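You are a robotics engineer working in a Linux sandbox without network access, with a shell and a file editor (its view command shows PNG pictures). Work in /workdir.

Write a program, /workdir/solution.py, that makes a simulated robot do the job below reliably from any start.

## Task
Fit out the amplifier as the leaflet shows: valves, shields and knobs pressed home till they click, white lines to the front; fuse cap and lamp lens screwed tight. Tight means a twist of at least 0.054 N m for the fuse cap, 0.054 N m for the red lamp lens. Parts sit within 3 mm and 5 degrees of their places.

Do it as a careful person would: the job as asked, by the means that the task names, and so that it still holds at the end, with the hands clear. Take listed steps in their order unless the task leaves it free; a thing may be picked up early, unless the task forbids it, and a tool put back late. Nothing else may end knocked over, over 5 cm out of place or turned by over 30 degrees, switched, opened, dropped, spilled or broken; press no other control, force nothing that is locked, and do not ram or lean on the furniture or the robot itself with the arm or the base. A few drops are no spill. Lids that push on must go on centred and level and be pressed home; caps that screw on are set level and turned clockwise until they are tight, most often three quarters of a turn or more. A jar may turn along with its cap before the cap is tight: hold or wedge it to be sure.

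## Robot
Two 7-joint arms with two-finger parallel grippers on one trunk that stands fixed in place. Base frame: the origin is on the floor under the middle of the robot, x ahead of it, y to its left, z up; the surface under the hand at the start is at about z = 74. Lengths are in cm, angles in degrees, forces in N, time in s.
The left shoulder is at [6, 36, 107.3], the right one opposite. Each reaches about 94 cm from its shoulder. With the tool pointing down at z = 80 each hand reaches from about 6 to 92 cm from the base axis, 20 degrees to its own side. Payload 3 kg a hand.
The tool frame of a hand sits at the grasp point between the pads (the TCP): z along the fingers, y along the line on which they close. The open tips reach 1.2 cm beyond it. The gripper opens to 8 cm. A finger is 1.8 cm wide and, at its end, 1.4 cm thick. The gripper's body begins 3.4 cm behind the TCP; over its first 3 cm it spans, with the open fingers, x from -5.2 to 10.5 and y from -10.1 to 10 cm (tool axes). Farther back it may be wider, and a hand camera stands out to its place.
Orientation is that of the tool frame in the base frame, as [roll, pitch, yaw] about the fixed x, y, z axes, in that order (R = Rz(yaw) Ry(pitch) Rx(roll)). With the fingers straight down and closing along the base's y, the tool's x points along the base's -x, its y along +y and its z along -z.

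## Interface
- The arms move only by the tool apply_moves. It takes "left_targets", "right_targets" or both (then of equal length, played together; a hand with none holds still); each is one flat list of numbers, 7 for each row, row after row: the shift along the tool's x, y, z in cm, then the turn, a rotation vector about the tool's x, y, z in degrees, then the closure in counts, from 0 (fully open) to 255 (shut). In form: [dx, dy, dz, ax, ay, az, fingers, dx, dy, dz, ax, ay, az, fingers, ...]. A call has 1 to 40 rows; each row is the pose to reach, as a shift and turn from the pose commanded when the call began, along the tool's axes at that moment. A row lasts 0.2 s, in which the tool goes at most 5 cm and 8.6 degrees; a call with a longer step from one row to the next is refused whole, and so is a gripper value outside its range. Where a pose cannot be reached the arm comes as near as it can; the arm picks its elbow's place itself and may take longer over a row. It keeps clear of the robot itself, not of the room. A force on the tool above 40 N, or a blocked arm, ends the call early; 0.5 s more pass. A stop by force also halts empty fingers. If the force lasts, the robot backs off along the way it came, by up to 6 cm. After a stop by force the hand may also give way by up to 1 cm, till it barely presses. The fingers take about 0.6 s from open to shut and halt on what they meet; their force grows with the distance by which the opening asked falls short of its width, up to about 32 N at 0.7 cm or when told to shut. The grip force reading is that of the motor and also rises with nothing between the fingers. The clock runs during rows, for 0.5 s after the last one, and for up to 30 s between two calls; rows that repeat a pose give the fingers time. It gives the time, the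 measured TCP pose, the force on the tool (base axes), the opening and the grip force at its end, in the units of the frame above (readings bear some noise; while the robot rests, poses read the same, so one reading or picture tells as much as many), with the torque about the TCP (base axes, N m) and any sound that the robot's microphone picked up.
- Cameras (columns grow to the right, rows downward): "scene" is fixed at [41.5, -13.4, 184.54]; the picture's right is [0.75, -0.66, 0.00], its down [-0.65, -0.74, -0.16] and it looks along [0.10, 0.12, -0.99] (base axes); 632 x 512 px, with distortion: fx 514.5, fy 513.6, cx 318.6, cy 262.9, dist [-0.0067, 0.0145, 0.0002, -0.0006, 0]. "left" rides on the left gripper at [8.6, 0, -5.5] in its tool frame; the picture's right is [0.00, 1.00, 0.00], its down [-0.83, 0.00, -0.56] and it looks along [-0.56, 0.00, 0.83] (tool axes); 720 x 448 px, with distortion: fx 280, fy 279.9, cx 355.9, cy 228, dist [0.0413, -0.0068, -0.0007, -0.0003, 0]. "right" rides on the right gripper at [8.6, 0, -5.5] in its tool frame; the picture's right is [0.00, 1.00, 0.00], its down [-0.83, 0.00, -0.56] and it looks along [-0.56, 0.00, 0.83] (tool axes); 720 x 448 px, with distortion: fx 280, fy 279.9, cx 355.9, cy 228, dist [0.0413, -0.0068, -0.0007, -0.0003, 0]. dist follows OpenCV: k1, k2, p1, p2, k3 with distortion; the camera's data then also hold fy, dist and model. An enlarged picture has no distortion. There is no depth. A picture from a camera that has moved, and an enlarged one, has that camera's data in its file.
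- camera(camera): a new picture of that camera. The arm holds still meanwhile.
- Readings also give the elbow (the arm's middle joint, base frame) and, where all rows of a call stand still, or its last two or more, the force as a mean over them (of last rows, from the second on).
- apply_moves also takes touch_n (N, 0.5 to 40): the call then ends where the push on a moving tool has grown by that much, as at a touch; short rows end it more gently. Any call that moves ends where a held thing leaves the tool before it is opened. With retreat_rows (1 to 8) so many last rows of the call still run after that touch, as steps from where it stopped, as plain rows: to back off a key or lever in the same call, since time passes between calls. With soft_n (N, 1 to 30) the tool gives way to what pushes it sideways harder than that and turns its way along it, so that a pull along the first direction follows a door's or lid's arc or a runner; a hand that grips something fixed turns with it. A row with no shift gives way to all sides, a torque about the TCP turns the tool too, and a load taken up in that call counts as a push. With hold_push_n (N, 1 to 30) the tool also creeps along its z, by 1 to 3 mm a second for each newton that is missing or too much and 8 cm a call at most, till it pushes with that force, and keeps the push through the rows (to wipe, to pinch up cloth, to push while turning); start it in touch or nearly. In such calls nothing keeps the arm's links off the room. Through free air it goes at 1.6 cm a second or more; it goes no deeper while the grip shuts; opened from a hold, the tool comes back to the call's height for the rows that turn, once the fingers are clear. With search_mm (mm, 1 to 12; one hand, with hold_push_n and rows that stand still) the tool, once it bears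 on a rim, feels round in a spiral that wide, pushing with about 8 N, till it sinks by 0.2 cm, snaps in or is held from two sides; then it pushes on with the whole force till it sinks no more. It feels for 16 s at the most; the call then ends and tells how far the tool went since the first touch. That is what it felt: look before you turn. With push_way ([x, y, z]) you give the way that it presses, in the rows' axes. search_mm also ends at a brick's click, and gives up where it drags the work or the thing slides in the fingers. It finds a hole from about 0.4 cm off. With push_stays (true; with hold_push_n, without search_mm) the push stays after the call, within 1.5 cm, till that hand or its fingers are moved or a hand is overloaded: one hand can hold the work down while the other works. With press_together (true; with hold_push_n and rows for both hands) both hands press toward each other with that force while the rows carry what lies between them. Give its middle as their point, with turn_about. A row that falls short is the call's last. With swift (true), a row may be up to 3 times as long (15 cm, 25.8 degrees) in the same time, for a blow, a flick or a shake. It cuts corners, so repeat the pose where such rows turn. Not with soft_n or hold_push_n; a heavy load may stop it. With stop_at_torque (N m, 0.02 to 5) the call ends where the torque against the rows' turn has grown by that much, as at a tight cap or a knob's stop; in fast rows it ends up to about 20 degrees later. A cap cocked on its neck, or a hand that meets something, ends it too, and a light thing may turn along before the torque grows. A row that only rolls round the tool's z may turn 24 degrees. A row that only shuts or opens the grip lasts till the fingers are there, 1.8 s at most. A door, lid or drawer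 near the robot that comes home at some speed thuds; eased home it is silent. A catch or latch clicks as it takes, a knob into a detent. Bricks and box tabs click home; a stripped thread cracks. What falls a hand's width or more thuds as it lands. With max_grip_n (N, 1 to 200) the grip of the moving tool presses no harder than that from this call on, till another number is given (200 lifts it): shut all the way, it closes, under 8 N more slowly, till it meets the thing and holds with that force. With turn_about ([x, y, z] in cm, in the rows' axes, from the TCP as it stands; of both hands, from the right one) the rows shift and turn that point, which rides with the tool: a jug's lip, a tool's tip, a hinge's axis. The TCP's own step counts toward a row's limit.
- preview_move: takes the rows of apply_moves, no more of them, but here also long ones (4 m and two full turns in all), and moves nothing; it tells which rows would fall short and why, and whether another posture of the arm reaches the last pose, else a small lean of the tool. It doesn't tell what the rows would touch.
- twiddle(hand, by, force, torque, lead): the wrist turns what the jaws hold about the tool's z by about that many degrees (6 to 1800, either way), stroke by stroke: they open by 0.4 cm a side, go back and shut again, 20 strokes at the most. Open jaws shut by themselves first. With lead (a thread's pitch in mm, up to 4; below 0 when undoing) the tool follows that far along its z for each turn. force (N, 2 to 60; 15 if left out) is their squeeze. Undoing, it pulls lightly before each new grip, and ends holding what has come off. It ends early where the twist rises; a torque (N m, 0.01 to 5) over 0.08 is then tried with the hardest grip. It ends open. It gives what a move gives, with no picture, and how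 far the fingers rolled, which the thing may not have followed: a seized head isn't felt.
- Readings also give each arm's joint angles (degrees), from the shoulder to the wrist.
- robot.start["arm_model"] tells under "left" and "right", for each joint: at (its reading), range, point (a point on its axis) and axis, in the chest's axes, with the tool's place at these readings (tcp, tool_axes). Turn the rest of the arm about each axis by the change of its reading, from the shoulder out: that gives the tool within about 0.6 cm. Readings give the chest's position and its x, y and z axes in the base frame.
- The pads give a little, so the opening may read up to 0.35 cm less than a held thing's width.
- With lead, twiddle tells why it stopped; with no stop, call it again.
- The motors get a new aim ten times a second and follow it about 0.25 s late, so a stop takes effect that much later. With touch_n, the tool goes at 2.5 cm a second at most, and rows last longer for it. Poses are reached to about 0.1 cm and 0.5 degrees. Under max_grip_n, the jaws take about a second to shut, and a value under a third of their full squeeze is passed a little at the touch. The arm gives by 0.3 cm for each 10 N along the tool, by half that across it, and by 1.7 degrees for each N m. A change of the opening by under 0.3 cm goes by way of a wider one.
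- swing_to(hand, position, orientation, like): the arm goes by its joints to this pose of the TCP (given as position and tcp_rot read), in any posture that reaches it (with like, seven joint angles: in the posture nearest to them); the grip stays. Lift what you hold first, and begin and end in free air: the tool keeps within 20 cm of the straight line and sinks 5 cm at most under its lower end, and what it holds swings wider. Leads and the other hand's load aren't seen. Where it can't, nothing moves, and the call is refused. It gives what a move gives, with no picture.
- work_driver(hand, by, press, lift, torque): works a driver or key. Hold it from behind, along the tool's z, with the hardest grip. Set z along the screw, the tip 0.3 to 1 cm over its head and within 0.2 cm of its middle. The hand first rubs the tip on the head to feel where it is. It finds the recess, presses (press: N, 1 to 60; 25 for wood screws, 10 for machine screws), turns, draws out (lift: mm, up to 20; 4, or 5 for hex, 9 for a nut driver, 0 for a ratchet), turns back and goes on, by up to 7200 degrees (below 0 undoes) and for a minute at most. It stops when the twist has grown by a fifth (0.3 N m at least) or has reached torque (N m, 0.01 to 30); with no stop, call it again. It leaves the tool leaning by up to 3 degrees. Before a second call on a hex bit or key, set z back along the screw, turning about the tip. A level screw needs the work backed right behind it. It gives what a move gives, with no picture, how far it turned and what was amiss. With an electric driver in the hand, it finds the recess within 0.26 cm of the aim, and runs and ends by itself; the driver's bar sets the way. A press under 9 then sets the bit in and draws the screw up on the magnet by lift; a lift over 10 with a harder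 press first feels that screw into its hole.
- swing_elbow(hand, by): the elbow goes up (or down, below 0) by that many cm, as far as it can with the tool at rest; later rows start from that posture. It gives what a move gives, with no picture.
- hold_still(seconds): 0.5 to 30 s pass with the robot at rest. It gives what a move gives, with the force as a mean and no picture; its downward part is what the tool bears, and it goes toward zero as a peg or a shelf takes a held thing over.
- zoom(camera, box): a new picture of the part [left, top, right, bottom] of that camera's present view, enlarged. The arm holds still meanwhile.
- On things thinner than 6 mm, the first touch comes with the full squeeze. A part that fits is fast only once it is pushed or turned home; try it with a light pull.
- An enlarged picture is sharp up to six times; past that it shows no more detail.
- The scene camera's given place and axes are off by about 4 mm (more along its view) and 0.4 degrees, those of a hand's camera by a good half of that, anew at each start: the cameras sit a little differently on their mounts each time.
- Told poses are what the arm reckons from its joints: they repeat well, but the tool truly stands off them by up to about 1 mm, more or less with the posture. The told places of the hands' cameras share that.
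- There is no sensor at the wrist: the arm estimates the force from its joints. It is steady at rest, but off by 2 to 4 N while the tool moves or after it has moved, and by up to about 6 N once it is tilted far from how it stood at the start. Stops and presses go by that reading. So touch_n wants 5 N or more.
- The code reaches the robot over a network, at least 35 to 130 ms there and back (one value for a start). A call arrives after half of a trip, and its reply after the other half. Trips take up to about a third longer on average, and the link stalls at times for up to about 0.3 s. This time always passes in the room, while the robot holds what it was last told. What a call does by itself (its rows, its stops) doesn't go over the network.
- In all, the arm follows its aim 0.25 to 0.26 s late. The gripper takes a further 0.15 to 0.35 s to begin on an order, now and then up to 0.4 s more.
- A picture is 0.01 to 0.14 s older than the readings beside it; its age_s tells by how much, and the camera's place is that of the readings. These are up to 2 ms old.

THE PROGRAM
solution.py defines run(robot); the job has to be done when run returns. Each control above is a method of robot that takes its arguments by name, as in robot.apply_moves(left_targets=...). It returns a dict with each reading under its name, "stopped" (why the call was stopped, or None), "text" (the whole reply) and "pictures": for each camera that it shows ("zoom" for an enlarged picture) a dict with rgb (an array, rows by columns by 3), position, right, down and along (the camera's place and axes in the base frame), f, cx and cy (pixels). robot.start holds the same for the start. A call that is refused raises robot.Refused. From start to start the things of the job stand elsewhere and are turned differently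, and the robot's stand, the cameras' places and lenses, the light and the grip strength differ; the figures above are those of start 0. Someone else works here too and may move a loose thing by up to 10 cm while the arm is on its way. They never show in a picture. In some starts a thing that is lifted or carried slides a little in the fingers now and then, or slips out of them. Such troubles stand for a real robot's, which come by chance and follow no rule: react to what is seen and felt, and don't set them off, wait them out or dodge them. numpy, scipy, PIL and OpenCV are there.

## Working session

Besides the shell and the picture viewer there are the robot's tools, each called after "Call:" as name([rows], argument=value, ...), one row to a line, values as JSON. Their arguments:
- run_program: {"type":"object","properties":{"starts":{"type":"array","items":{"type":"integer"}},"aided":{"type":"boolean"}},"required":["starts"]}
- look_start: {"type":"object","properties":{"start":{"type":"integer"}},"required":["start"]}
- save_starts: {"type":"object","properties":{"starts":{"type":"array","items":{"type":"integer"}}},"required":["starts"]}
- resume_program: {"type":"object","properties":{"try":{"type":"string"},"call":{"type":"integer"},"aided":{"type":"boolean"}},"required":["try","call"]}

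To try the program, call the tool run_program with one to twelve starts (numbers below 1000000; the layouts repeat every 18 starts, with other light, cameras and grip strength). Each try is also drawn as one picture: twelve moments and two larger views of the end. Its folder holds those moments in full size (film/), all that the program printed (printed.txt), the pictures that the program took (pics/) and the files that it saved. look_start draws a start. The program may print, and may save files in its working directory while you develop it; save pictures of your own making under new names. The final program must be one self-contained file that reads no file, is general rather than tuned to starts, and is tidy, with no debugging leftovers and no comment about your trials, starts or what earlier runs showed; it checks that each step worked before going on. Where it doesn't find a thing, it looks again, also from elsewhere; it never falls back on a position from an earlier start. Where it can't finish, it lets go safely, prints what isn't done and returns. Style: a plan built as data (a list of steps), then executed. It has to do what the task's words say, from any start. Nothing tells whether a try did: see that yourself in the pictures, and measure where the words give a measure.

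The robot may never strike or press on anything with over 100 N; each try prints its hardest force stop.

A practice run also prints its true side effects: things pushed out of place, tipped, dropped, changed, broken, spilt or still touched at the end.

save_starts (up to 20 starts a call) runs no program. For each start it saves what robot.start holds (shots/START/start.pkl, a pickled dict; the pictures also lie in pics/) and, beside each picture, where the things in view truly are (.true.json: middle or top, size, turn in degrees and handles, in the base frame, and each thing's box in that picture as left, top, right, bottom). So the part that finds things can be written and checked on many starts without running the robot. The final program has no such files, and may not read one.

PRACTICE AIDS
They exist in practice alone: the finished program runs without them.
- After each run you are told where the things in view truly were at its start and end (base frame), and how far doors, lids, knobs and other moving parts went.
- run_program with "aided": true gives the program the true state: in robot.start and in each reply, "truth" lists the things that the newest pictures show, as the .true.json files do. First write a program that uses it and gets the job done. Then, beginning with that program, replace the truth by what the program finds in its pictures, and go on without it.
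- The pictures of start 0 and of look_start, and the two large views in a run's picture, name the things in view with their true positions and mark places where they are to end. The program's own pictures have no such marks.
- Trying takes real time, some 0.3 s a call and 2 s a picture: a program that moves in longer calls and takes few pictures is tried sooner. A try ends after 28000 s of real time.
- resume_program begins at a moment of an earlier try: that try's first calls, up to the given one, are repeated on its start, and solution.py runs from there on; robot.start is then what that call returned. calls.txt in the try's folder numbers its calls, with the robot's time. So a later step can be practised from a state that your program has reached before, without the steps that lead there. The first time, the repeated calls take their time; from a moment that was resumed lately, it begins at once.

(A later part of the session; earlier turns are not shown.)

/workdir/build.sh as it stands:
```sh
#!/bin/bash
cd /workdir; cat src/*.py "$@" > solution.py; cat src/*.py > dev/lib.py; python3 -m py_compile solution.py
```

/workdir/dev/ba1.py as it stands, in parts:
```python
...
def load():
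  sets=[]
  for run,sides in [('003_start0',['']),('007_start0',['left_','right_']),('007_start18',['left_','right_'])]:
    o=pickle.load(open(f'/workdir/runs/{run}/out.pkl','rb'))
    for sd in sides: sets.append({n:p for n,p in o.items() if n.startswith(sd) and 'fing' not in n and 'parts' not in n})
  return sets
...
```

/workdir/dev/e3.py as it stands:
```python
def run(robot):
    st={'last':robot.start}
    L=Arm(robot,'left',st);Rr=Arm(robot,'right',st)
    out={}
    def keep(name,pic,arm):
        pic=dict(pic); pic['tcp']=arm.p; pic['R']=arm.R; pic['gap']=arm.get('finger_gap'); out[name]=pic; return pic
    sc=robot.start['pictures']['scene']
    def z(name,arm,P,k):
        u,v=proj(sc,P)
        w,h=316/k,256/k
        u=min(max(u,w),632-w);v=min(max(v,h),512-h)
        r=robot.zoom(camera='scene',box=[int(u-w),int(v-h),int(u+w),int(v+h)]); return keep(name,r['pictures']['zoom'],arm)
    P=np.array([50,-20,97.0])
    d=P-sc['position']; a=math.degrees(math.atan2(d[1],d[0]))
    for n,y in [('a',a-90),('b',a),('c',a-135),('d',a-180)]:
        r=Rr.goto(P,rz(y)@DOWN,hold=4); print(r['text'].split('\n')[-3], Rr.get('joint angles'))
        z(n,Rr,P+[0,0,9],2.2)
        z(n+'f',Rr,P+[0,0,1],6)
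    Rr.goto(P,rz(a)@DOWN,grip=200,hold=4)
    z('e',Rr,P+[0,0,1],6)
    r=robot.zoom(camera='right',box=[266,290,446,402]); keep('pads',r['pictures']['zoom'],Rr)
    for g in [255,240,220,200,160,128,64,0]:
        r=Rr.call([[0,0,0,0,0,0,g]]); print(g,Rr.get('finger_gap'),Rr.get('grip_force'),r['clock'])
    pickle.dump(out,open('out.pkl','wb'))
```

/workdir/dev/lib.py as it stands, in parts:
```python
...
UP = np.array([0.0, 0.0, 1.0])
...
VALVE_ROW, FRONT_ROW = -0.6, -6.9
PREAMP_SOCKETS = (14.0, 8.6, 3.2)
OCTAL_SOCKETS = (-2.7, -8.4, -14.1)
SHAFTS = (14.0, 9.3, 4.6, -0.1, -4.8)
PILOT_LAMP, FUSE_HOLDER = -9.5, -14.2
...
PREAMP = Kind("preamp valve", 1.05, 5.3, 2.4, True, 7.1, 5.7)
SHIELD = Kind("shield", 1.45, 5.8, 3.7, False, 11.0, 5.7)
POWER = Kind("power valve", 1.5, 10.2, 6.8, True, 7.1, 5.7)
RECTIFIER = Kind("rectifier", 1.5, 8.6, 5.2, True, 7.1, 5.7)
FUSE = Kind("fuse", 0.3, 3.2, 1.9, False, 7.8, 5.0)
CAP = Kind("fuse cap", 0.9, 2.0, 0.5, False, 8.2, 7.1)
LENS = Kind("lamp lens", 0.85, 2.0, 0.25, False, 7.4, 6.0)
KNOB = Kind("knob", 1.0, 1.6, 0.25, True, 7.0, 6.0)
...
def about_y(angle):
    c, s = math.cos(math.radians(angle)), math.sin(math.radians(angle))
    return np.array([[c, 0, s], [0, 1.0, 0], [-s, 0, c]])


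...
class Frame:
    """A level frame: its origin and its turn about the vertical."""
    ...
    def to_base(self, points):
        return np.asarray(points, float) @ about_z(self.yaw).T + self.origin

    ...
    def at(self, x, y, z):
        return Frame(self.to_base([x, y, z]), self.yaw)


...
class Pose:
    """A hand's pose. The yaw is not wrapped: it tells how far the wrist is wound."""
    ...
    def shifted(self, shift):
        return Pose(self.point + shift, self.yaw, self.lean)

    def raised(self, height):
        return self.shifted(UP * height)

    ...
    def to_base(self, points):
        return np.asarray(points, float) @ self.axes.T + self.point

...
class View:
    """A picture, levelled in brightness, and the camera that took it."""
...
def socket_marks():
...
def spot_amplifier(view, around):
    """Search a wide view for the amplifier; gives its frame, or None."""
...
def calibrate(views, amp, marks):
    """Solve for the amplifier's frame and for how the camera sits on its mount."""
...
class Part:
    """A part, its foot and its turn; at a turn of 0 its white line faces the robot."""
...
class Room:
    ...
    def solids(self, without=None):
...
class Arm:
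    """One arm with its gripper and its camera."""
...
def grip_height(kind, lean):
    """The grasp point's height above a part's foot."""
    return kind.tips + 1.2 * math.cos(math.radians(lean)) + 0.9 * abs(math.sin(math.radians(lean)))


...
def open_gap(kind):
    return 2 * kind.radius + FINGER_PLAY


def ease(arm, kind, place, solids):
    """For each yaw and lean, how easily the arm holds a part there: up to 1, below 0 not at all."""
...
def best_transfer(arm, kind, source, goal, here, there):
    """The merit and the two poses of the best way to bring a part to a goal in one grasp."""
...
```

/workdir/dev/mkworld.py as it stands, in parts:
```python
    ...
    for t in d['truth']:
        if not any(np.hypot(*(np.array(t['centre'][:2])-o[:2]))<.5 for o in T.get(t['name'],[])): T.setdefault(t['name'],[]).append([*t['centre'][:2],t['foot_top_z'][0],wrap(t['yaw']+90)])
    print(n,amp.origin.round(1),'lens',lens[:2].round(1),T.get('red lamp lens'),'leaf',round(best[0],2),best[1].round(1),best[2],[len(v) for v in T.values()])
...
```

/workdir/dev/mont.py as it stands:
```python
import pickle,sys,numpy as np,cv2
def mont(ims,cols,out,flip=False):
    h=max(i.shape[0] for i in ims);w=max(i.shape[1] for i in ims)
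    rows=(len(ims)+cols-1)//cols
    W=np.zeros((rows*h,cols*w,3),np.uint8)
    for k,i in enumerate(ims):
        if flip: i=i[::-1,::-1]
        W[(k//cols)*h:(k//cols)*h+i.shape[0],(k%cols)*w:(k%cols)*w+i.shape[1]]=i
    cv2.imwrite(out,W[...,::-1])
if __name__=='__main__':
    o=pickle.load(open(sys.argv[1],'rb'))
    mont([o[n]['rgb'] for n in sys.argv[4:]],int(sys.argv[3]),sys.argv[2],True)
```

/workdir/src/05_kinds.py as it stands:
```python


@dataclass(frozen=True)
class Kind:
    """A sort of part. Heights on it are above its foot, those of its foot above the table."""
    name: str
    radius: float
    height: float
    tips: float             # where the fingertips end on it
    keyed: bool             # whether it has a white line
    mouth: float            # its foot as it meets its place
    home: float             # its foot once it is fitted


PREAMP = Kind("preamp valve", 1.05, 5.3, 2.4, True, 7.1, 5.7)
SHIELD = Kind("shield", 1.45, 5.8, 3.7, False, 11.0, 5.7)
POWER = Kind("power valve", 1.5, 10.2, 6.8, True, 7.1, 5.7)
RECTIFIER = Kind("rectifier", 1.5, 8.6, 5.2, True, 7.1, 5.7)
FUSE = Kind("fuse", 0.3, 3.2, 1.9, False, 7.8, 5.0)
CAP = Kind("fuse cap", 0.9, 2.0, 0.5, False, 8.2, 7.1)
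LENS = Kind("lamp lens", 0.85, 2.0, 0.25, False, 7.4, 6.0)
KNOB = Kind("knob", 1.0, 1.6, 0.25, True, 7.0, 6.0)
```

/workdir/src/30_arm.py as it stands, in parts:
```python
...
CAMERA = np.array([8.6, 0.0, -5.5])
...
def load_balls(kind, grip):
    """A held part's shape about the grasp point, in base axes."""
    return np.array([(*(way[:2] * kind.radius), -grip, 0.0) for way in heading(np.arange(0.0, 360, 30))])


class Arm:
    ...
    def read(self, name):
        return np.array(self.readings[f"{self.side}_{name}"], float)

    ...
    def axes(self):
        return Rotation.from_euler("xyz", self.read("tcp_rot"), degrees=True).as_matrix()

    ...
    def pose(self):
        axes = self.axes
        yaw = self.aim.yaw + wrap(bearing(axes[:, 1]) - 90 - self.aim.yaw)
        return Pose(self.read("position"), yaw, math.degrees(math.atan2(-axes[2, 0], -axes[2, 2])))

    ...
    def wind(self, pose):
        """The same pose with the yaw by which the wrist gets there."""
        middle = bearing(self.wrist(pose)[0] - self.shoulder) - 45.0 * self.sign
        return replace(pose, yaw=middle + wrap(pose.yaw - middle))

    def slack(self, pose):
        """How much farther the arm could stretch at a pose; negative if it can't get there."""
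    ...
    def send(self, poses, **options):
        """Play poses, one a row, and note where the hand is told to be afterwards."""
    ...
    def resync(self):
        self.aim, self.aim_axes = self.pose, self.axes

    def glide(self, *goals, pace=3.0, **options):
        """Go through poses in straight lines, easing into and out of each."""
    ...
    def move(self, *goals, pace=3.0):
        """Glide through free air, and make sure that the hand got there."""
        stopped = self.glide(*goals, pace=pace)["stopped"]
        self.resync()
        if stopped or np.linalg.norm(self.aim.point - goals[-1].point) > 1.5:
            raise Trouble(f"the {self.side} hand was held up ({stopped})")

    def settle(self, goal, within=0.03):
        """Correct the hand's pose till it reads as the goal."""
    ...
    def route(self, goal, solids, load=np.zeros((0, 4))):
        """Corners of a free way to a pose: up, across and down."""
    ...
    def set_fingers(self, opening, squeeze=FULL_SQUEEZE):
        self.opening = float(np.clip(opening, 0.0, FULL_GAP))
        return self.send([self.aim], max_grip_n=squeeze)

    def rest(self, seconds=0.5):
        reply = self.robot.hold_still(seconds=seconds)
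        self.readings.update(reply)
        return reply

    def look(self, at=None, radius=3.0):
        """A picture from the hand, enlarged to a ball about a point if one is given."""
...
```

```bash
cd /workdir && cat > dev/world.py <<'EOF'
import pickle,sys,time
sys.path.insert(0,'/workdir/dev')
from lib import *
np.set_printoptions(precision=2,suppress=True,linewidth=200)
W=pickle.load(open('/workdir/dev/world.pkl','rb'))
W[11]['T']['red lamp lens']=[[42.8,-30.6,74,0]]; W[14]['T']['red lamp lens']=[[45,-35,74,0]]
NAMES={'small preamp valve':PREAMP,'valve shield':SHIELD,'black power valve':POWER,'red rectifier valve':RECTIFIER,'fuse':FUSE,'fuse cap':CAP,'red lamp lens':LENS,'cream knob':KNOB}
def mkroom(n):
    w=W[n]; r=Room(Frame(w['amp'][0].round(0),0.0),None,Frame(*w['leaf']))
    for name,L in w['T'].items():
        for x,y,z,t in L: r.parts.append(Part(NAMES[name],np.array([x,y,z]),t))
    p=min((p for p in r.parts if p.kind is PREAMP),key=lambda p:p.foot[0]); r.rack=Frame(np.r_[p.foot[:2],74],p.turn)
    return r
def mkarms():
    rd={'left_position':[50,30,105],'right_position':[50,-30,105],'left_tcp_rot':[180,0,-180],'right_tcp_rot':[180,0,-180],'left_finger_gap':8,'right_finger_gap':8}
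    return Arm(None,'left',rd),Arm(None,'right',rd)
STEPS=[(PREAMP,VALVE_ROW,y) for y in PREAMP_SOCKETS]+[(SHIELD,VALVE_ROW,y) for y in PREAMP_SOCKETS]+[(k,VALVE_ROW,y) for k,y in zip((POWER,POWER,RECTIFIER),OCTAL_SOCKETS)]+[(FUSE,FRONT_ROW,FUSE_HOLDER),(CAP,FRONT_ROW,FUSE_HOLDER),(LENS,FRONT_ROW,PILOT_LAMP)]+[(KNOB,FRONT_ROW,y) for y in SHAFTS]
EOF
cat > dev/t2.py <<'EOF'
from world import *
arms=mkarms()
for n in map(int,sys.argv[1:]):
    r=mkroom(n); t0=time.time(); out=[]
    for kind,x,y in STEPS:
        goal=r.amp.at(x,y,kind.home); best=None
        for arm in arms:
            C=[p for p in r.parts if p.kind is kind and not p.fitted]
            there=ease(arm,kind,goal,r.solids())
            for p in C:
                src=Frame(p.foot,p.turn if kind.keyed else 0)
                here=ease(arm,kind,src,r.solids(p))
                m,a,b=best_transfer(arm,kind,src,goal,here,there)
                if best is None or (m,here.max())>best[0]: best=((m,here.max()),arm,p,a,b,there.max())
        (m,h),arm,p,a,b,th=best
        out.append('%s%s %.1f(%d>%d/%d)'%(kind.name[:2] if kind is not CAP else 'ca',arm.side[0].upper(),m,a.yaw,b.yaw,a.lean) if m else '**%s h%.1f t%.1f**'%(kind.name,h,th))
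        p.foot=goal.origin; p.fitted=True
    print(n,' '.join(out),'%.0fs'%(time.time()-t0),flush=True)
EOF
cd dev; (python3 t2.py 0 1 2 3 4 5 6 7 8 > /tmp/a.txt &  python3 t2.py 9 10 11 12 13 14 15 16 17 > /tmp/b.txt; wait); cat /tmp/a.txt /tmp/b.txt
```

```text
0 prL 2.3(-58>-85/0) prL 2.2(-188>-215/5) prL 2.2(-68>-95/-10) shR 2.2(-40>225/-10) shR 2.3(0>-35/0) shR 2.2(10>35/10) poL 2.3(26>0/0) poL 2.3(-8>-35/0) reL 2.1(-38>-65/10) fuL 1.3(-10>35/0) **fuse cap h-0.0 t1.0** **lamp lens h-0.0 t0.8** knL 2.3(-84>-200/0) knR 2.2(199>180/0) knR 2.1(37>5/10) **knob h0.2 t0.9** **knob h1.0 t0.9** 26s
1 prL 2.3(-114>-85/0) prL 2.2(-124>-95/-10) prL 2.2(-99>-70/-10) shR 2.2(139>225/-10) shR 2.3(24>-35/0) shR 2.0(185>-35/-25) poL 2.3(-29>0/0) poL 2.2(-169>-140/-5) reL 2.1(-94>-65/10) fuL 1.3(0>35/0) caR 2.2(0>45/5) laR 1.2(-70>150/-45) knR 2.3(-62>-45/0) knR 2.2(154>180/0) knR 2.2(6>180/0) knR 2.1(189>190/0) **knob h1.0 t0.9** 23s
2 prL 2.3(-66>-85/0) prL 2.2(-76>-95/-10) prL 1.9(-81>-100/-5) shR 2.0(-35>230/-20) shR 2.2(0>34/5) shR 2.1(185>-35/-10) poL 2.3(18>0/0) poL 2.3(-20>-40/0) reL 2.2(-40>-60/5) fuL 1.3(39>35/0) caL 2.2(0>45/5) laR 1.9(0>-20/20) knR 2.2(185>195/-5) knL 1.3(-168>-170/0) knL 1.8(-184>-160/-20) **knob h1.0 t0.9** **knob h1.0 t0.9** 27s
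3 prL 2.3(-107>-84/0) prL 2.2(-117>-95/-10) prL 2.0(-132>-110/-25) shR 1.9(0>40/35) shR 2.0(165>225/-20) shR 1.9(165>220/-25) poL 2.3(-21>0/0) poL 2.1(-167>-145/-15) reL 2.0(-81>-60/10) fuL 1.3(0>34/0) caR 2.2(0>45/5) laR 1.9(50>-20/20) knL 2.3(-194>-170/0) knL 2.2(-187>-180/0) knR 2.2(152>180/0) knR 2.0(30>0/15) knR 1.8(59>15/20) 21s
4 prL 2.3(-59>-85/0) prL 2.2(-189>-215/5) prL 2.0(-74>-99/-5) shR 2.2(40>25/10) shR 2.2(0>-35/0) shR 2.2(115>-35/-5) poL 2.1(-194>-220/-15) poL 1.9(-39>-65/20) reR 2.1(66>39/15) fuR 1.3(0>34/0) caR 2.1(140>160/-15) laL 1.9(0>-20/20) knR 2.3(173>190/0) knR 2.2(171>179/0) knR 2.2(186>180/0) knR 2.1(169>189/0) knR 2.0(12>5/15) 24s
5 prL 2.3(-55>-85/0) prL 2.2(-65>-95/-10) prL 2.2(-185>-215/5) shR 2.0(-80>230/-20) shR 2.2(0>34/5) shR 2.3(0>-35/0) poL 2.3(29>0/0) poL 2.3(-9>-40/0) reL 2.2(-29>-60/5) fuL 1.3(0>35/0) caR 2.2(90>45/10) laR 1.9(0>-20/20) knL 2.3(-207>-170/0) knR 2.2(181>180/0) knR 2.2(149>180/0) knR 2.1(164>190/0) knR 2.0(106>0/15) 26s
6 prL 2.3(-72>-85/0) prL 2.2(-82>-95/-10) prL 2.2(-47>-60/-10) shR 2.2(0>225/-10) shR 2.0(-35>35/25) shR 2.1(5>34/15) poL 2.3(12>0/0) poL 2.3(-21>-35/0) reL 2.1(-51>-65/10) fuL 1.3(0>35/0) caR 2.2(0>45/5) **lamp lens h-0.0 t0.8** knL 2.3(-26>-40/0) knR 2.2(181>180/0) knR 2.1(86>0/10) knL 2.0(-9>15/5) **knob h1.0 t0.9** 25s
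7 prL 2.3(-85>-85/0) prL 2.2(-96>-95/-10) prL 2.0(-100>-100/-10) shR 2.2(-10>225/-10) shR 2.3(0>-35/0) shR 2.2(150>-35/-10) poL 2.3(0>0/0) poL 2.3(-35>-35/0) reL 2.1(-66>-65/10) fuL 1.3(-34>35/0) caR 2.1(190>160/-15) laR 1.9(0>-20/20) knR 2.3(-68>-40/0) knR 2.2(185>180/0) knR 2.2(-72>180/0) knL 2.0(-21>10/10) **knob h1.0 t0.9** 27s
8 prL 2.3(-86>-85/0) prL 2.2(-96>-95/-10) prL 2.1(-106>-105/-15) shR 1.9(15>45/30) shR 2.1(0>40/15) shR 1.7(190>-65/-40) poL 2.3(0>0/0) poL 2.3(-41>-40/0) reL 2.3(-56>-55/0) fuL 1.3(-9>35/0) caR 1.8(185>214/-35) laR 1.9(15>-20/20) knL 2.3(-189>-40/0) knR 2.2(190>180/-5) knR 2.2(17>180/0) knR 1.1(203>210/-45) **knob h1.0 t0.9** 24s
9 prL 2.3(-114>-85/0) prL 2.2(-124>-95/-10) prL 2.2(-84>-55/-10) shR 1.9(50>45/30) shR 2.1(0>40/15) shR 2.2(0>34/5) poL 2.3(-28>0/0) poL 2.3(-69>-40/0) reL 2.3(-84>-55/0) fuL 1.3(0>35/0) caL 2.2(0>44/5) laR 1.9(0>-20/20) knL 2.3(-27>-40/0) knR 2.2(151>180/-5) knR 2.1(35>0/10) knL 1.5(-183>-155/-40) **knob h1.0 t0.9** 27s
10 prL 2.3(-74>-84/0) prL 2.2(-84>-95/-10) prL 1.7(-48>-60/10) shR 1.9(0>40/35) shR 2.0(-80>225/-20) shR 2.2(0>35/10) poL 2.3(11>0/0) poL 2.1(-139>-150/-10) reL 2.0(-48>-60/10) fuL 1.3(-40>34/0) caR 2.1(180>160/-15) laR 1.9(0>-20/20) knR 2.1(198>199/-20) knR 2.2(196>180/-5) knR 2.2(149>180/0) knR 2.1(160>190/0) **knob h1.0 t0.9** 20s
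11 prL 2.3(-116>-85/0) prL 2.2(-126>-95/-10) prL 2.2(-91>-60/-10) shR 2.2(0>225/-10) shR 1.8(14>40/35) shR 1.7(5>35/40) poL 2.3(-31>0/0) poL 2.3(-65>-35/0) reL 2.1(-96>-65/10) fuL 1.3(0>35/0) **fuse cap h-0.0 t1.0** laL 1.9(0>-20/20) knR 2.3(-76>-40/0) knL 2.1(28>0/10) **knob h1.0 t1.0** **knob h1.0 t0.9** **knob h1.0 t0.9** 23s
12 prL 2.3(-87>-80/0) prL 2.2(-103>-95/-10) prL 2.2(-62>-55/-10) shR 1.9(0>45/30) shR 1.8(5>40/35) shR 1.7(10>35/40) poL 2.3(-8>0/0) poL 2.3(-47>-40/0) reL 2.3(-63>-55/0) fuL 1.3(0>35/0) caL 2.2(0>44/5) laR 1.9(75>-20/20) knL 2.3(-185>-170/0) knR 2.2(150>180/-5) knR 2.2(176>180/0) knR 2.0(31>15/5) knR 1.7(49>-20/25) 26s
13 prL 2.3(-77>-85/0) prL 2.2(-87>-95/-10) prL 2.2(-86>-95/-10) shR 2.3(25>0/0) shR 2.3(0>-35/0) shR 2.2(145>-35/-5) poL 2.3(7>0/0) poL 2.2(-46>-55/10) reR 2.1(48>40/20) fuL 1.3(-15>34/0) caR 2.2(0>44/5) **lamp lens h0.1 t0.8** knR 2.3(-32>-45/0) knR 2.2(-1>180/0) knR 1.8(178>204/-25) **knob h1.0 t0.9** **knob h1.0 t0.9** 25s
14 prL 2.3(-50>-85/0) prL 2.2(-180>-215/5) prL 2.2(-59>-95/-10) shR 2.2(-25>225/-10) shR 2.3(0>-35/0) shR 2.3(0>-35/0) poL 2.3(34>0/0) poL 2.3(0>-35/0) reL 2.1(-30>-65/10) fuL 1.3(0>35/0) caR 1.4(30>0/30) laR 1.9(84>-20/20) knR 2.3(-52>-40/0) knR 2.2(44>180/0) knR 2.2(103>180/0) knR 1.7(197>200/-40) **knob h1.0 t0.9** 26s
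15 prL 2.3(-74>-85/0) prL 2.2(-84>-95/-10) prL 2.2(-48>-60/-10) shR 2.3(0>0/0) shR 2.1(0>35/15) shR 2.0(184>-35/-20) poL 2.3(10>0/0) poL 2.2(-44>-55/10) reR 2.1(46>35/20) fuL 1.3(0>34/0) caR 2.2(0>44/5) laL 1.9(0>-19/20) knL 2.3(-10>-40/0) knR 2.2(159>180/0) knR 2.2(197>175/0) knR 1.7(31>195/-5) **knob h1.0 t0.9** 25s
16 prL 2.3(-75>-85/0) prL 2.2(-85>-95/-10) prL 2.2(-50>-60/-10) shR 2.2(0>225/-10) shR 2.1(189>-40/-10) shR 1.7(145>-35/-5) poL 2.3(10>0/0) poL 2.3(-25>-35/0) reL 2.1(-55>-65/10) fuL 1.3(0>35/0) caR 2.2(150>195/-10) laR 1.9(29>-20/20) knR 2.3(-59>-40/0) knR 2.2(175>180/0) knR 2.1(40>0/10) **knob h1.0 t0.9** **knob h1.0 t0.9** 26s
17 prL 2.3(-70>-85/0) prL 2.2(-81>-95/-10) prL 2.2(-45>-60/-10) shR 2.2(150>225/-10) shR 2.3(0>-35/0) shR 2.3(0>-35/0) poL 2.3(13>0/0) poL 2.3(-21>-35/0) reL 2.1(-50>-65/10) fuL 1.3(0>35/0) caR 2.1(165>160/-15) laR 1.9(20>-20/20) knR 2.3(17>-40/0) knR 2.2(185>180/0) knR 2.2(-83>179/-5) knL 2.0(-23>0/15) **knob h1.0 t0.9** 26s
```

```bash
cd /workdir && python3 - <<'EOF'
import pickle,sys
sys.path.insert(0,'dev')
from world import *
D={n:dict(leaf=[[round(float(x),1) for x in w['leaf'][0]],float(w['leaf'][1])],T={k:[[round(float(x),1) for x in p] for p in v] for k,v in w['T'].items()}) for n,w in W.items()}
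open('dev/w0.py','w').write('\nWORLD='+repr(D)+'\n')
EOF
cat > dev/x0.py <<'EOF'

import pickle
np.set_printoptions(precision=2,suppress=True,linewidth=200)
NAMES={'small preamp valve':PREAMP,'valve shield':SHIELD,'black power valve':POWER,'red rectifier valve':RECTIFIER,'fuse':FUSE,'fuse cap':CAP,'red lamp lens':LENS,'cream knob':KNOB}
TN={v.name:k for k,v in NAMES.items()}
def extra(r): return [l for l in r['text'].split('\n') if not l.startswith(('left_','right_','chest','clock','left joints','right joints')) and 'mean' not in l]
def mkroom(n,amp):
    w=WORLD[n]; r=Room(amp,None,Frame(np.array(w['leaf'][0]),w['leaf'][1]))
    for name,L in w['T'].items():
        for x,y,z,t in L: r.parts.append(Part(NAMES[name],np.array([x,y,z]),t))
    p=min((p for p in r.parts if p.kind is PREAMP),key=lambda p:p.foot[0]); r.rack=Frame(np.r_[p.foot[:2],74],p.turn)
    return r
ROOM=None
def park(a):
    if np.linalg.norm(a.aim.point-a.parking.point)<2: return
    if ROOM: a.move(*a.route(a.parking,ROOM.solids()))
    else: a.move(a.aim.raised(max(0,102-a.aim.point[2])),a.parking)
def calib(a):
    a.move(Pose(np.array([62,5*a.sign,104.0]),0,-20)); a.rest()
    v=a.look(); amp=spot_amplifier(v,(66,0)); vs=[]
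    for yaw,lean,d in [(0,-25,22),(60,-10,20),(0,10,17),(-60,-10,20),(0,0,17)]:
        p=Pose(np.zeros(3),yaw,lean); way=p.axes@about_y(-25)@UP
        pt=amp.to_base([-2,0,6])-d*way-p.axes@CAMERA; pt[2]=max(pt[2],91)
        r=a.glide(Pose(pt,yaw,lean)); a.rest(); a.resync(); vs.append(a.look())
    a.amp,a.mount=calibrate(vs,amp,socket_marks()); print(a.side,repr([a.amp.origin.round(3).tolist(),round(float(a.amp.yaw),3),a.mount.round(3).tolist()]))
    return vs
def show(a,kind,near):
    T=[t for c in ('scene',a.side) for t in a.robot.camera(camera=c)['truth'] if t['name']==TN[kind.name]]
    T.sort(key=lambda t:np.hypot(*(np.array(t['centre'])-near)[:2]))
    print('  TRUE',[(t['centre'],t['yaw'],t['tilt'],t['foot_top_z']) for t in T[:1]],'tcp',a.pose.point,'%.1f'%a.pose.yaw)
def trace(a,seat,limit=25,step=0.15,n=60,deep=1.2):
    a.rest(); f0=a.force; out=[]
    for i in range(n):
        r=a.send([a.aim.raised(-step)])
        f=a.force-f0
        if np.abs(f).max()>3.5 or extra(r): out.append('%.2f/%.2f[%.0f %.0f %.0f]%s'%(a.aim.point[2]-seat,a.pose.point[2]-seat,*f,extra(r) or ''))
        if r['stopped']: break
        if f[2]>limit or a.aim.point[2]<seat-deep: break
    print('   ',' '.join(out))
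def go(a,p,part=None,load=np.zeros((0,4))):
    for o in ARMS:
        if o is not a: park(o)
    a.move(*a.route(p,ROOM.solids(part),load))
def plan(a,kind,xy):
    goal=a.amp.at(*xy,kind.home); there=ease(a,kind,goal,ROOM.solids()); C=[]
    for p in ROOM.parts:
        if p.kind is kind and not p.fitted:
            src=Frame(p.foot,p.turn if kind.keyed else 0)
            C.append((*best_transfer(a,kind,src,goal,ease(a,kind,src,ROOM.solids(p)),there),p))
    m,pk,pl,p=max(C,key=lambda c:c[0]); print(kind.name,'%.1f yaw %d>%d lean %d'%(m,pk.yaw,pl.yaw,pk.lean))
    return p,pk,pl,goal
def pick(a,p,pk,squeeze=200):
    a.opening=open_gap(p.kind)
    go(a,pk.raised(p.kind.height-p.kind.tips+1.7)); a.move(pk,pace=1.0); a.settle(pk)
    r=a.set_fingers(0,squeeze); print('  grip',a.gap,a.read('grip_force'),extra(r))
    a.look(pk.point,3)
    a.move(pk.raised(3),pace=0.8)
def hover(a,p,pl,off=(0,0)):
    k=p.kind; h=pl.shifted(np.array([*off,k.mouth-k.home+0.3]))
    go(a,h,p,load_balls(k,grip_height(k,pl.lean))); a.settle(h); a.look(h.point-UP,4); show(a,k,h.point)
def let(a,p,pl,goal):
    a.glide(a.aim.raised(a.pose.point[2]-a.aim.point[2]))
    r=a.set_fingers(open_gap(p.kind)); print('  open',extra(r)); a.move(a.aim.raised(5),pace=1.5); a.look(pl.point,4); show(a,p.kind,pl.point)
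    p.foot=goal.origin; p.fitted=True
def fit(a,kind,xy,off=(0,0),limit=25,squeeze=200,deep=1.2):
    p,pk,pl,goal=plan(a,kind,xy); pick(a,p,pk,squeeze); hover(a,p,pl,off)
    if kind is SHIELD: print('  ',a.glide(a.aim.raised(-3.6),pace=0.4,touch_n=8)['stopped'])
    trace(a,pl.point[2],limit,deep=deep); let(a,p,pl,goal)
def gaze(a,point,yaw,lean,d):
    p=Pose(np.zeros(3),yaw,lean); way=p.axes@about_y(-25)@UP
    go(a,a.wind(Pose(point-d*way-p.axes@CAMERA,yaw,lean))); a.rest()
EOF
cat > dev/x2.py <<'EOF'
def run(robot):
    global ROOM,ARMS
    rd=dict(robot.start);L=Arm(robot,'left',rd);R=Arm(robot,'right',rd); ARMS=L,R
    park(L); calib(R); ROOM=mkroom(5,R.amp); out={}
    for k in (CAP,LENS,KNOB,SHIELD):
        p=min((p for p in ROOM.parts if p.kind is k),key=lambda p:p.foot[0])
        for yaw,lean,d in ((0,-20,18),(90,15,19),(0,15,19)):
            try: gaze(R,p.top,yaw,lean,d); out[k.name,yaw,lean]=R.look(p.top-UP,2.5).__dict__
            except Trouble as e: print(e)
    park(R); calib(L)
    for yaw,lean,d in ((0,-20,28),(-70,-10,28),(30,10,30)):
        gaze(L,ROOM.rack.to_base([5,3,2]),yaw,lean,d); out['rack',yaw,lean]=L.look(ROOM.rack.to_base([5,3,3]),14).__dict__
    pickle.dump(out,open('out.pkl','wb'))
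    for y in PREAMP_SOCKETS: fit(L,PREAMP,(VALVE_ROW,y),limit=15)
    for y,off in zip(PREAMP_SOCKETS,[(0,0),(.1,0),(0,.2)]): fit(R,SHIELD,(VALVE_ROW,y),off)
    for k,y,off in zip((POWER,POWER,RECTIFIER),OCTAL_SOCKETS,[(0,0),(.1,0),(0,.1)]): fit(L,k,(VALVE_ROW,y),off,28,deep=1.5)
    park(L)
EOF
sed -i 's/FUSE = Kind("fuse", 0.3, 3.2, 1.9, False, 7.8, 5.0)/FUSE = Kind("fuse", 0.3, 3.2, 1.9, False, 7.8, 6.1)/' src/05_kinds.py
./build.sh dev/w0.py dev/x0.py dev/x2.py
```

```text
(no output)
```

Call:
run_program(starts=[5], aided=true)

```text
start 5: the program ran to its end; ended at 680 s after 550 calls; force stops 0; side effects: none; picture: runs/010_start5/film.png
truly, at the start (base frame, cm): fuse middle [54.7, 28.2, 75.9], turned -60.0 degrees; small preamp valve middle [58.3, 30.3, 77.7], turned -60.0 degrees; valve shield middle [77.9, -21.0, 76.9], turned -99.0 degrees; small preamp valve middle [64.4, 33.8, 77.7], turned -60.0 degrees; valve shield middle [71.9, -24.9, 76.9], turned -124.0 degrees; small preamp valve middle [70.5, 37.3, 77.7], turned -60.0 degrees; valve shield middle [79.7, -31.5, 76.9], turned -88.0 degrees; black power valve middle [60.4, 38.4, 79.5], turned -60.0 degrees; black power valve middle [66.4, 41.9, 79.5], turned -60.0 degrees; red rectifier valve middle [54.3, 34.9, 78.7], turned -60.0 degrees; cream knob middle [46.5, -8.0, 74.8], turned -127.0 degrees; cream knob middle [49.7, -24.1, 74.8], turned -89.0 degrees; cream knob middle [66.8, -32.8, 74.8], turned -121.0 degrees; cream knob middle [62.5, -18.4, 74.8], turned 17.0 degrees; cream knob middle [65.0, -26.7, 74.8], turned -116.0 degrees; fuse cap middle [71.3, -15.8, 75.0], turned 67.0 degrees
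truly, at the end (base frame, cm): valve shield middle [65.4, 7.2, 82.7], turned -55.0 degrees; black power valve middle [65.4, 1.3, 84.8], turned -90.0 degrees; black power valve middle [65.3, -4.4, 84.8], turned -91.0 degrees; red rectifier valve middle [65.4, -10.1, 84.0], turned -90.0 degrees; cream knob middle [46.5, -8.0, 74.8], turned -127.0 degrees; cream knob middle [49.7, -24.1, 74.8], turned -89.0 degrees; cream knob middle [66.8, -32.8, 74.8], turned -121.0 degrees; cream knob middle [62.5, -18.4, 74.8], turned 17.0 degrees; cream knob middle [65.0, -26.7, 74.8], turned -116.0 degrees; fuse cap middle [71.3, -15.8, 75.0], turned 67.0 degrees; red lamp lens middle [73.5, -31.6, 75.0], turned -174.0 degrees; red jack plug middle [61.2, -42.7, 74.7], turned -90.0 degrees; yellow jack plug middle [61.2, -46.8, 74.7], turned -90.0 degrees; red jack plug middle [61.2, -38.3, 74.7], turned -90.0 degrees; yellow jack plug middle [61.2, -51.2, 74.7], turned -90.0 degrees; red patch lead middle [73.1, -40.5, 74.3]
-4 -3 17] -1.30/-0.14[-4 -4 21]
  open []
  TRUE [([65.4, 12.6, 82.7], 89.0, 0, [79.8, 85.6])] tcp [65.63 12.62 89.54] 209.4
shield 2.1 yaw 0>34 lean 0
  grip 2.86 20.7 []
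  TRUE [([65.6, 7.4, 88.2], -54.0, 0, [85.3, 91.1])] tcp [65.57  7.32 90.23] 34.4
   None
    0.95/1.35[0 -3 5] 0.80/1.31[-0 -4 7] 0.65/1.31[2 -3 8] 0.50/1.29[1 -3 11] 0.35/1.26[2 -2 14] 0.20/1.25[2 -2 14] 0.05/1.21[3 -2 16] -0.10/1.17[5 0 18] -0.25/-0.16[-1 -1 1]['heard: snap'] -0.40/-0.17[-0 -2 4] -0.55/-0.17[-0 -3 6] -0.70/-0.17[-2 -4 9] -0.85/-0.18[-2 -4 11] -1.00/-0.19[-3 -5 13] -1.15/-0.19[-4 -5 15] -1.30/-0.28[-6 -6 17]
  open []
  TRUE [([65.4, 7.2, 82.7], -55.0, 0, [79.8, 85.6])] tcp [65.55  7.33 89.39] 34.5
power valve 2.3 yaw 29>0 lean 0
  grip 2.95 21.3 []
  TRUE [([65.2, 1.3, 86.5], -90.0, 1, [81.4, 91.6])] tcp [65.22  1.26 89.42] 0.3
    0.95/1.10[2 1 4] 0.80/1.01[1 -0 5] 0.65/0.89[2 -0 6] 0.50/0.72[-0 1 6] 0.35/0.61[-1 1 9] 0.20/0.57[-0 1 8] 0.05/0.54[-2 2 11] -0.10/0.51[-2 2 12] -0.25/0.44[-2 2 15] -0.40/0.39[-2 2 17] -0.55/0.12[-0 2 13]['heard: snap'] -0.70/0.03[0 2 15] -0.85/0.02[-1 3 19] -1.00/0.02[-1 3 20] -1.15/0.01[-3 4 23] -1.30/-0.01[-1 4 27] -1.45/-0.11[-3 6 27] -1.60/-0.31[-3 4 27]
  open []
  TRUE [([65.3, 1.3, 84.8], -90.0, 0, [79.7, 89.9])] tcp [65.22  1.29 92.42] 0.2
power valve 2.3 yaw -9>-39 lean 0
  grip 2.94 21.3 []
  TRUE [([65.3, -4.4, 86.5], -90.0, 0, [81.4, 91.6])] tcp [65.34 -4.44 89.37] -39.7
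    0.80/0.97[-0 -0 5] 0.65/0.85[-1 0 5] 0.50/0.71[-0 0 4] 0.35/0.60[-0 1 5] 0.20/0.58[-0 1 6] 0.05/0.50[-1 2 8] -0.10/0.45[-0 0 10] -0.25/0.40[0 0 13] -0.40/0.36[-1 1 14] -0.55/0.08[-0 0 11]['heard: snap'] -0.70/-0.04[-0 0 12] -0.85/-0.04[-2 2 16] -1.00/-0.05[-2 1 18] -1.15/-0.05[-2 3 22] -1.30/-0.02[-3 4 23] -1.45/-0.11[-2 3 24] -1.60/-0.16[-3 2 25]
  open []
  TRUE [([65.3, -4.4, 84.8], -91.0, 0, [79.7, 89.9])] tcp [65.39 -4.39 92.54] -39.6
rectifier 2.2 yaw -29>-59 lean 5
  grip 2.88 21.0 []
  TRUE [([65.3, -10.0, 85.7], -90.0, 0, [81.3, 90.0])] tcp [ 65.3  -10.03  87.84] -59.9
    1.10/1.22[0 -1 4] 0.95/1.21[2 -1 4] 0.80/0.99[1 -2 5] 0.65/0.84[-0 -0 5] 0.50/0.73[2 -1 6] 0.35/0.62[1 -1 7] 0.20/0.58[-1 1 9] 0.05/0.55[0 1 10] -0.10/0.51[-3 2 13] -0.25/0.46[-0 -0 14] -0.40/0.42[-1 -0 15] -0.55/0.39[-2 0 19] -0.70/0.05[-0 -1 14]['heard: snap'] -0.85/0.02[-1 -1 16] -1.00/0.02[-2 1 20] -1.15/0.02[-4 2 22] -1.30/0.01[-5 2 25] -1.45/0.00[-5 3 26] -1.60/-0.11[-7 4 26]
  open []
  TRUE [([65.4, -10.1, 84.0], -90.0, 0, [79.7, 88.3])] tcp [ 65.26 -10.13  91.13] -60.0
```

```bash
cd /workdir; head -34 runs/010_start5/printed.txt; python3 -c "
import pickle,sys,cv2,numpy as np
sys.path.insert(0,'dev')
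from mont import mont
d=pickle.load(open('runs/010_start5/out.pkl','rb'))
print(list(d))
ims=[np.clip(v['rgb'][::-1,::-1]*130,0,255).astype(np.uint8)[25:425,160:560] for k,v in d.items() if k[0]!='rack']
mont(ims[:9],3,'v/a.png')
"
```

```text
right [[66.061, 3.958, 74.027], -0.356, [0.035, 0.16, 0.183, -0.101, 0.044, 0.119]]
left [[65.795, 3.944, 74.002], 0.298, [-0.022, -0.24, 0.016, -0.073, 0.377, -0.448]]
preamp valve 2.3 yaw -55>-84 lean 0
  grip 2.08 21.2 []
  TRUE [([65.1, 18.0, 84.0], -90.0, 0, [81.3, 86.7])] tcp [65.14 17.97 84.99] -84.6
    0.34/0.72[-1 2 5] 0.19/0.53[4 2 4] 0.04/0.45[4 2 6] -0.11/0.42[2 1 8] -0.26/0.37[2 2 10] -0.41/0.11[4 1 7]['heard: snap'] -0.56/0.02[2 1 9] -0.71/0.02[2 2 11] -0.86/0.02[0 2 15] -1.01/0.01[-0 3 17]
  open []
  TRUE [([65.4, 18.0, 82.4], -90.0, 0, [79.7, 85.0])] tcp [65.16 18.   88.37] -84.5
preamp valve 2.2 yaw -65>-94 lean -10
  grip 2.08 20.8 []
  TRUE [([65.2, 12.6, 84.1], -89.0, 1, [81.4, 86.7])] tcp [65.18 12.55 85.13] -94.5
    0.49/0.69[1 0 4] 0.34/0.68[-0 0 8] 0.19/0.48[5 -0 6] 0.04/0.39[5 -0 7] -0.11/0.36[4 -0 9] -0.26/0.30[4 1 11] -0.41/0.02[4 1 8]['heard: snap'] -0.56/-0.01[4 1 10] -0.71/-0.02[2 2 14] -0.86/-0.03[1 3 16]
  open []
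  TRUE [([65.4, 12.6, 82.4], -90.0, 1, [79.7, 85.0])] tcp [65.13 12.56 88.38] -94.5
preamp valve 2.2 yaw -185>-214 lean 5
  grip 2.06 21.5 []
  TRUE [([65.1, 7.1, 84.1], -90.0, 1, [81.4, 86.7])] tcp [65.17  7.13 85.08] -214.5
    0.50/0.66[-0 1 5] 0.35/0.66[-0 1 6] 0.20/0.65[-0 2 10] 0.05/0.41[2 1 8] -0.10/0.36[3 2 8] -0.25/0.30[3 2 10] -0.40/0.09[2 2 8]['heard: snap'] -0.55/-0.01[4 2 9] -0.70/-0.01[2 2 13] -0.85/-0.02[1 3 15]
  open []
  TRUE [([65.4, 7.2, 82.4], -90.0, 1, [79.7, 85.0])] tcp [65.11  7.18 88.31] -214.4
shield 2.0 yaw -80>184 lean -25
  grip 2.92 21.2 []
  TRUE [([65.5, 18.0, 88.2], 166.0, 0, [85.3, 91.1])] tcp [65.5  17.99 90.45] 184.7
   None
    -0.10/0.02[-3 -4 3]['heard: snap'] -0.25/0.02[-3 -5 6] -0.40/0.02[-2 -4 6] -0.55/0.02[-4 -7 10] -0.70/0.02[-5 -7 12] -0.85/0.02[-6 -9 14] -1.00/0.01[-4 -7 16] -1.15/-0.02[-5 -8 18] -1.30/-0.11[-6 -8 19]
  open []
  TRUE [([65.4, 18.0, 82.7], 166.0, 0, [79.8, 85.6])] tcp [65.66 17.96 89.7 ] 184.7
shield 2.0 yaw 0>209 lean -5
  grip 2.87 21.6 []
  TRUE [([65.4, 12.5, 88.2], 87.0, 1, [85.3, 91.1])] tcp [65.64 12.57 90.28] 209.4
   None
    -0.10/0.07[-1 0 2]['heard: snap'] -0.25/0.07[-4 -1 6] -0.40/0.07[-3 -1 7] -0.55/0.06[-5 -2 10] -0.70/0.06[-6 -3 12] -0.85/0.05[-7 -4 15] -1.00/-0.13[-0 -1 14] -1.15/-0.13[-4 -3 17] -1.30/-0.14[-4 -4 21]
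  open []
  TRUE [([65.4, 12.6, 82.7], 89.0, 0, [79.8, 85.6])] tcp [65.63 12.62 89.54] 209.4
[('fuse cap', 0, -20), ('fuse cap', 90, 15), ('fuse cap', 0, 15), ('lamp lens', 0, -20), ('lamp lens', 90, 15), ('lamp lens', 0, 15), ('knob', 0, -20), ('knob', 90, 15), ('knob', 0, 15), ('shield', 0, -20), ('shield', 90, 15), ('shield', 0, 15), ('rack', 0, -20), ('rack', -70, -10), ('rack', 30, 10)]
```

View /workdir/v/a.png

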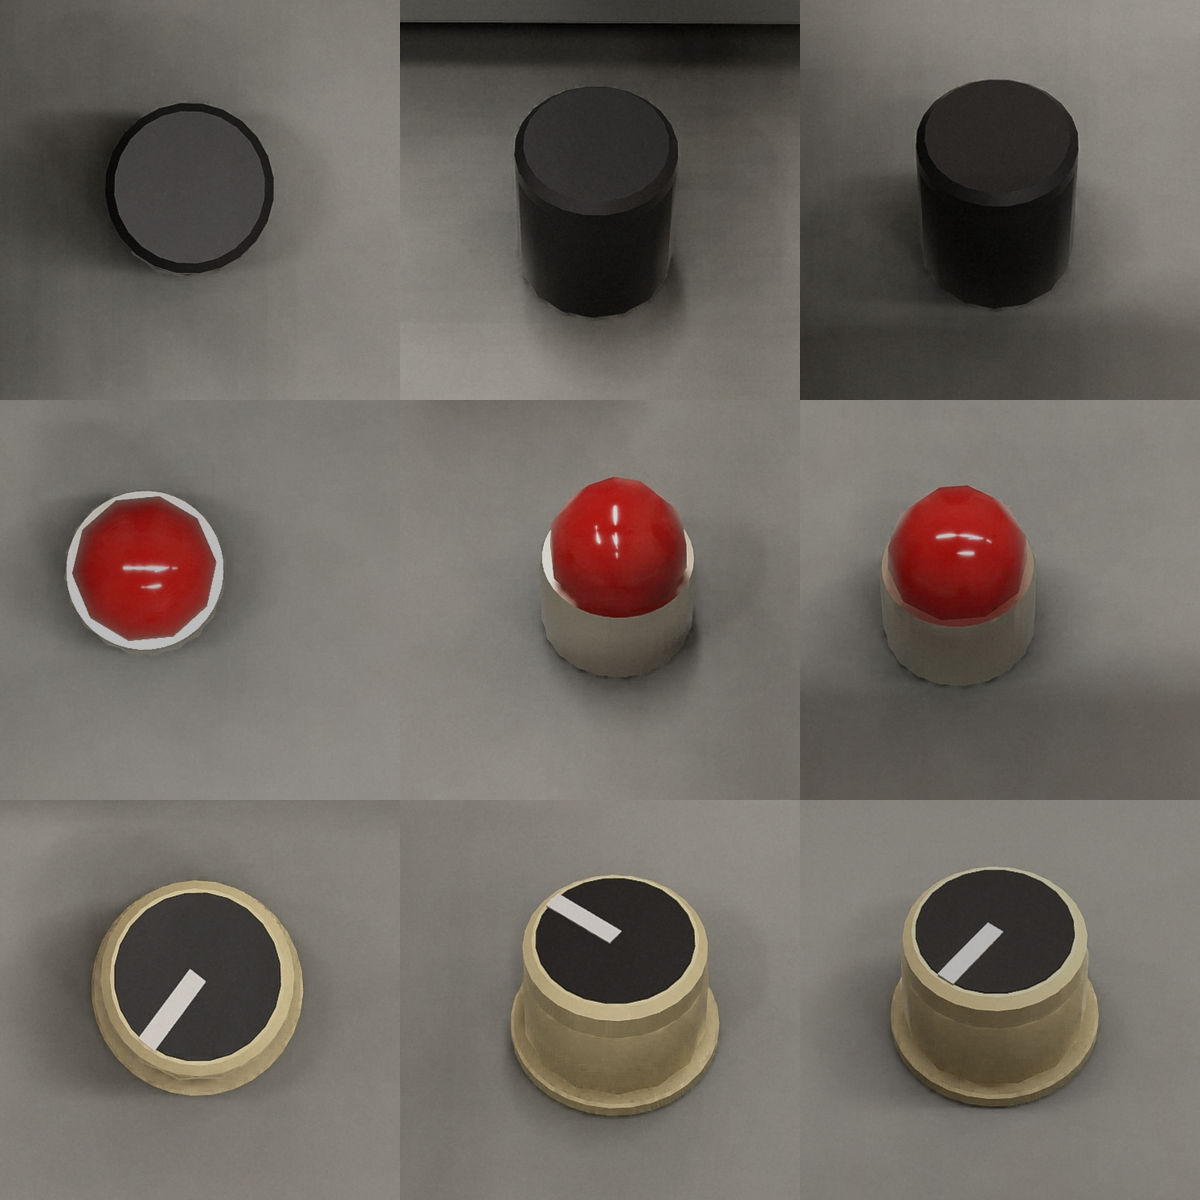

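```bash
cd /workdir
cat > dev/x3.py <<'EOF'
def run(robot):
    global ROOM,ARMS
    rd=dict(robot.start);L=Arm(robot,'left',rd);R=Arm(robot,'right',rd); ARMS=L,R
    park(L); out={}
    def cam(a,n):
        a.rest(); p=dict(robot.camera(camera=a.side)['pictures'][a.side]); p['tcp']=a.pose.point; p['R']=a.axes; p['gap']=a.gap; out[a.side,n]=p; return p
    for a in (R,L):
        a.move(Pose(np.array([62,5*a.sign,104.0]),0,-20))
        amp=spot_amplifier(View(cam(a,'wide')),(66,0))
        for yaw,lean in [(0,-25),(0,25),(0,0),(80,0),(-90,20),(-90,-20),(-90,0),(-180,0)]:
            p=Pose(amp.to_base([VALVE_ROW,0.25,11.5]),yaw*a.sign-a.sign*15*(yaw>0),lean)
            if a.slack(p)<.5: print('skip',a.side,yaw,lean,a.slack(p)); continue
            a.move(p); cam(a,(yaw,lean))
        a.move(a.aim.raised(14)); a.move(Pose(a.aim.point)); park(a); cam(a,'park')
    pickle.dump(out,open('out.pkl','wb'))
EOF
./build.sh dev/w0.py dev/x0.py dev/x3.py
```

```text
(no output)
```

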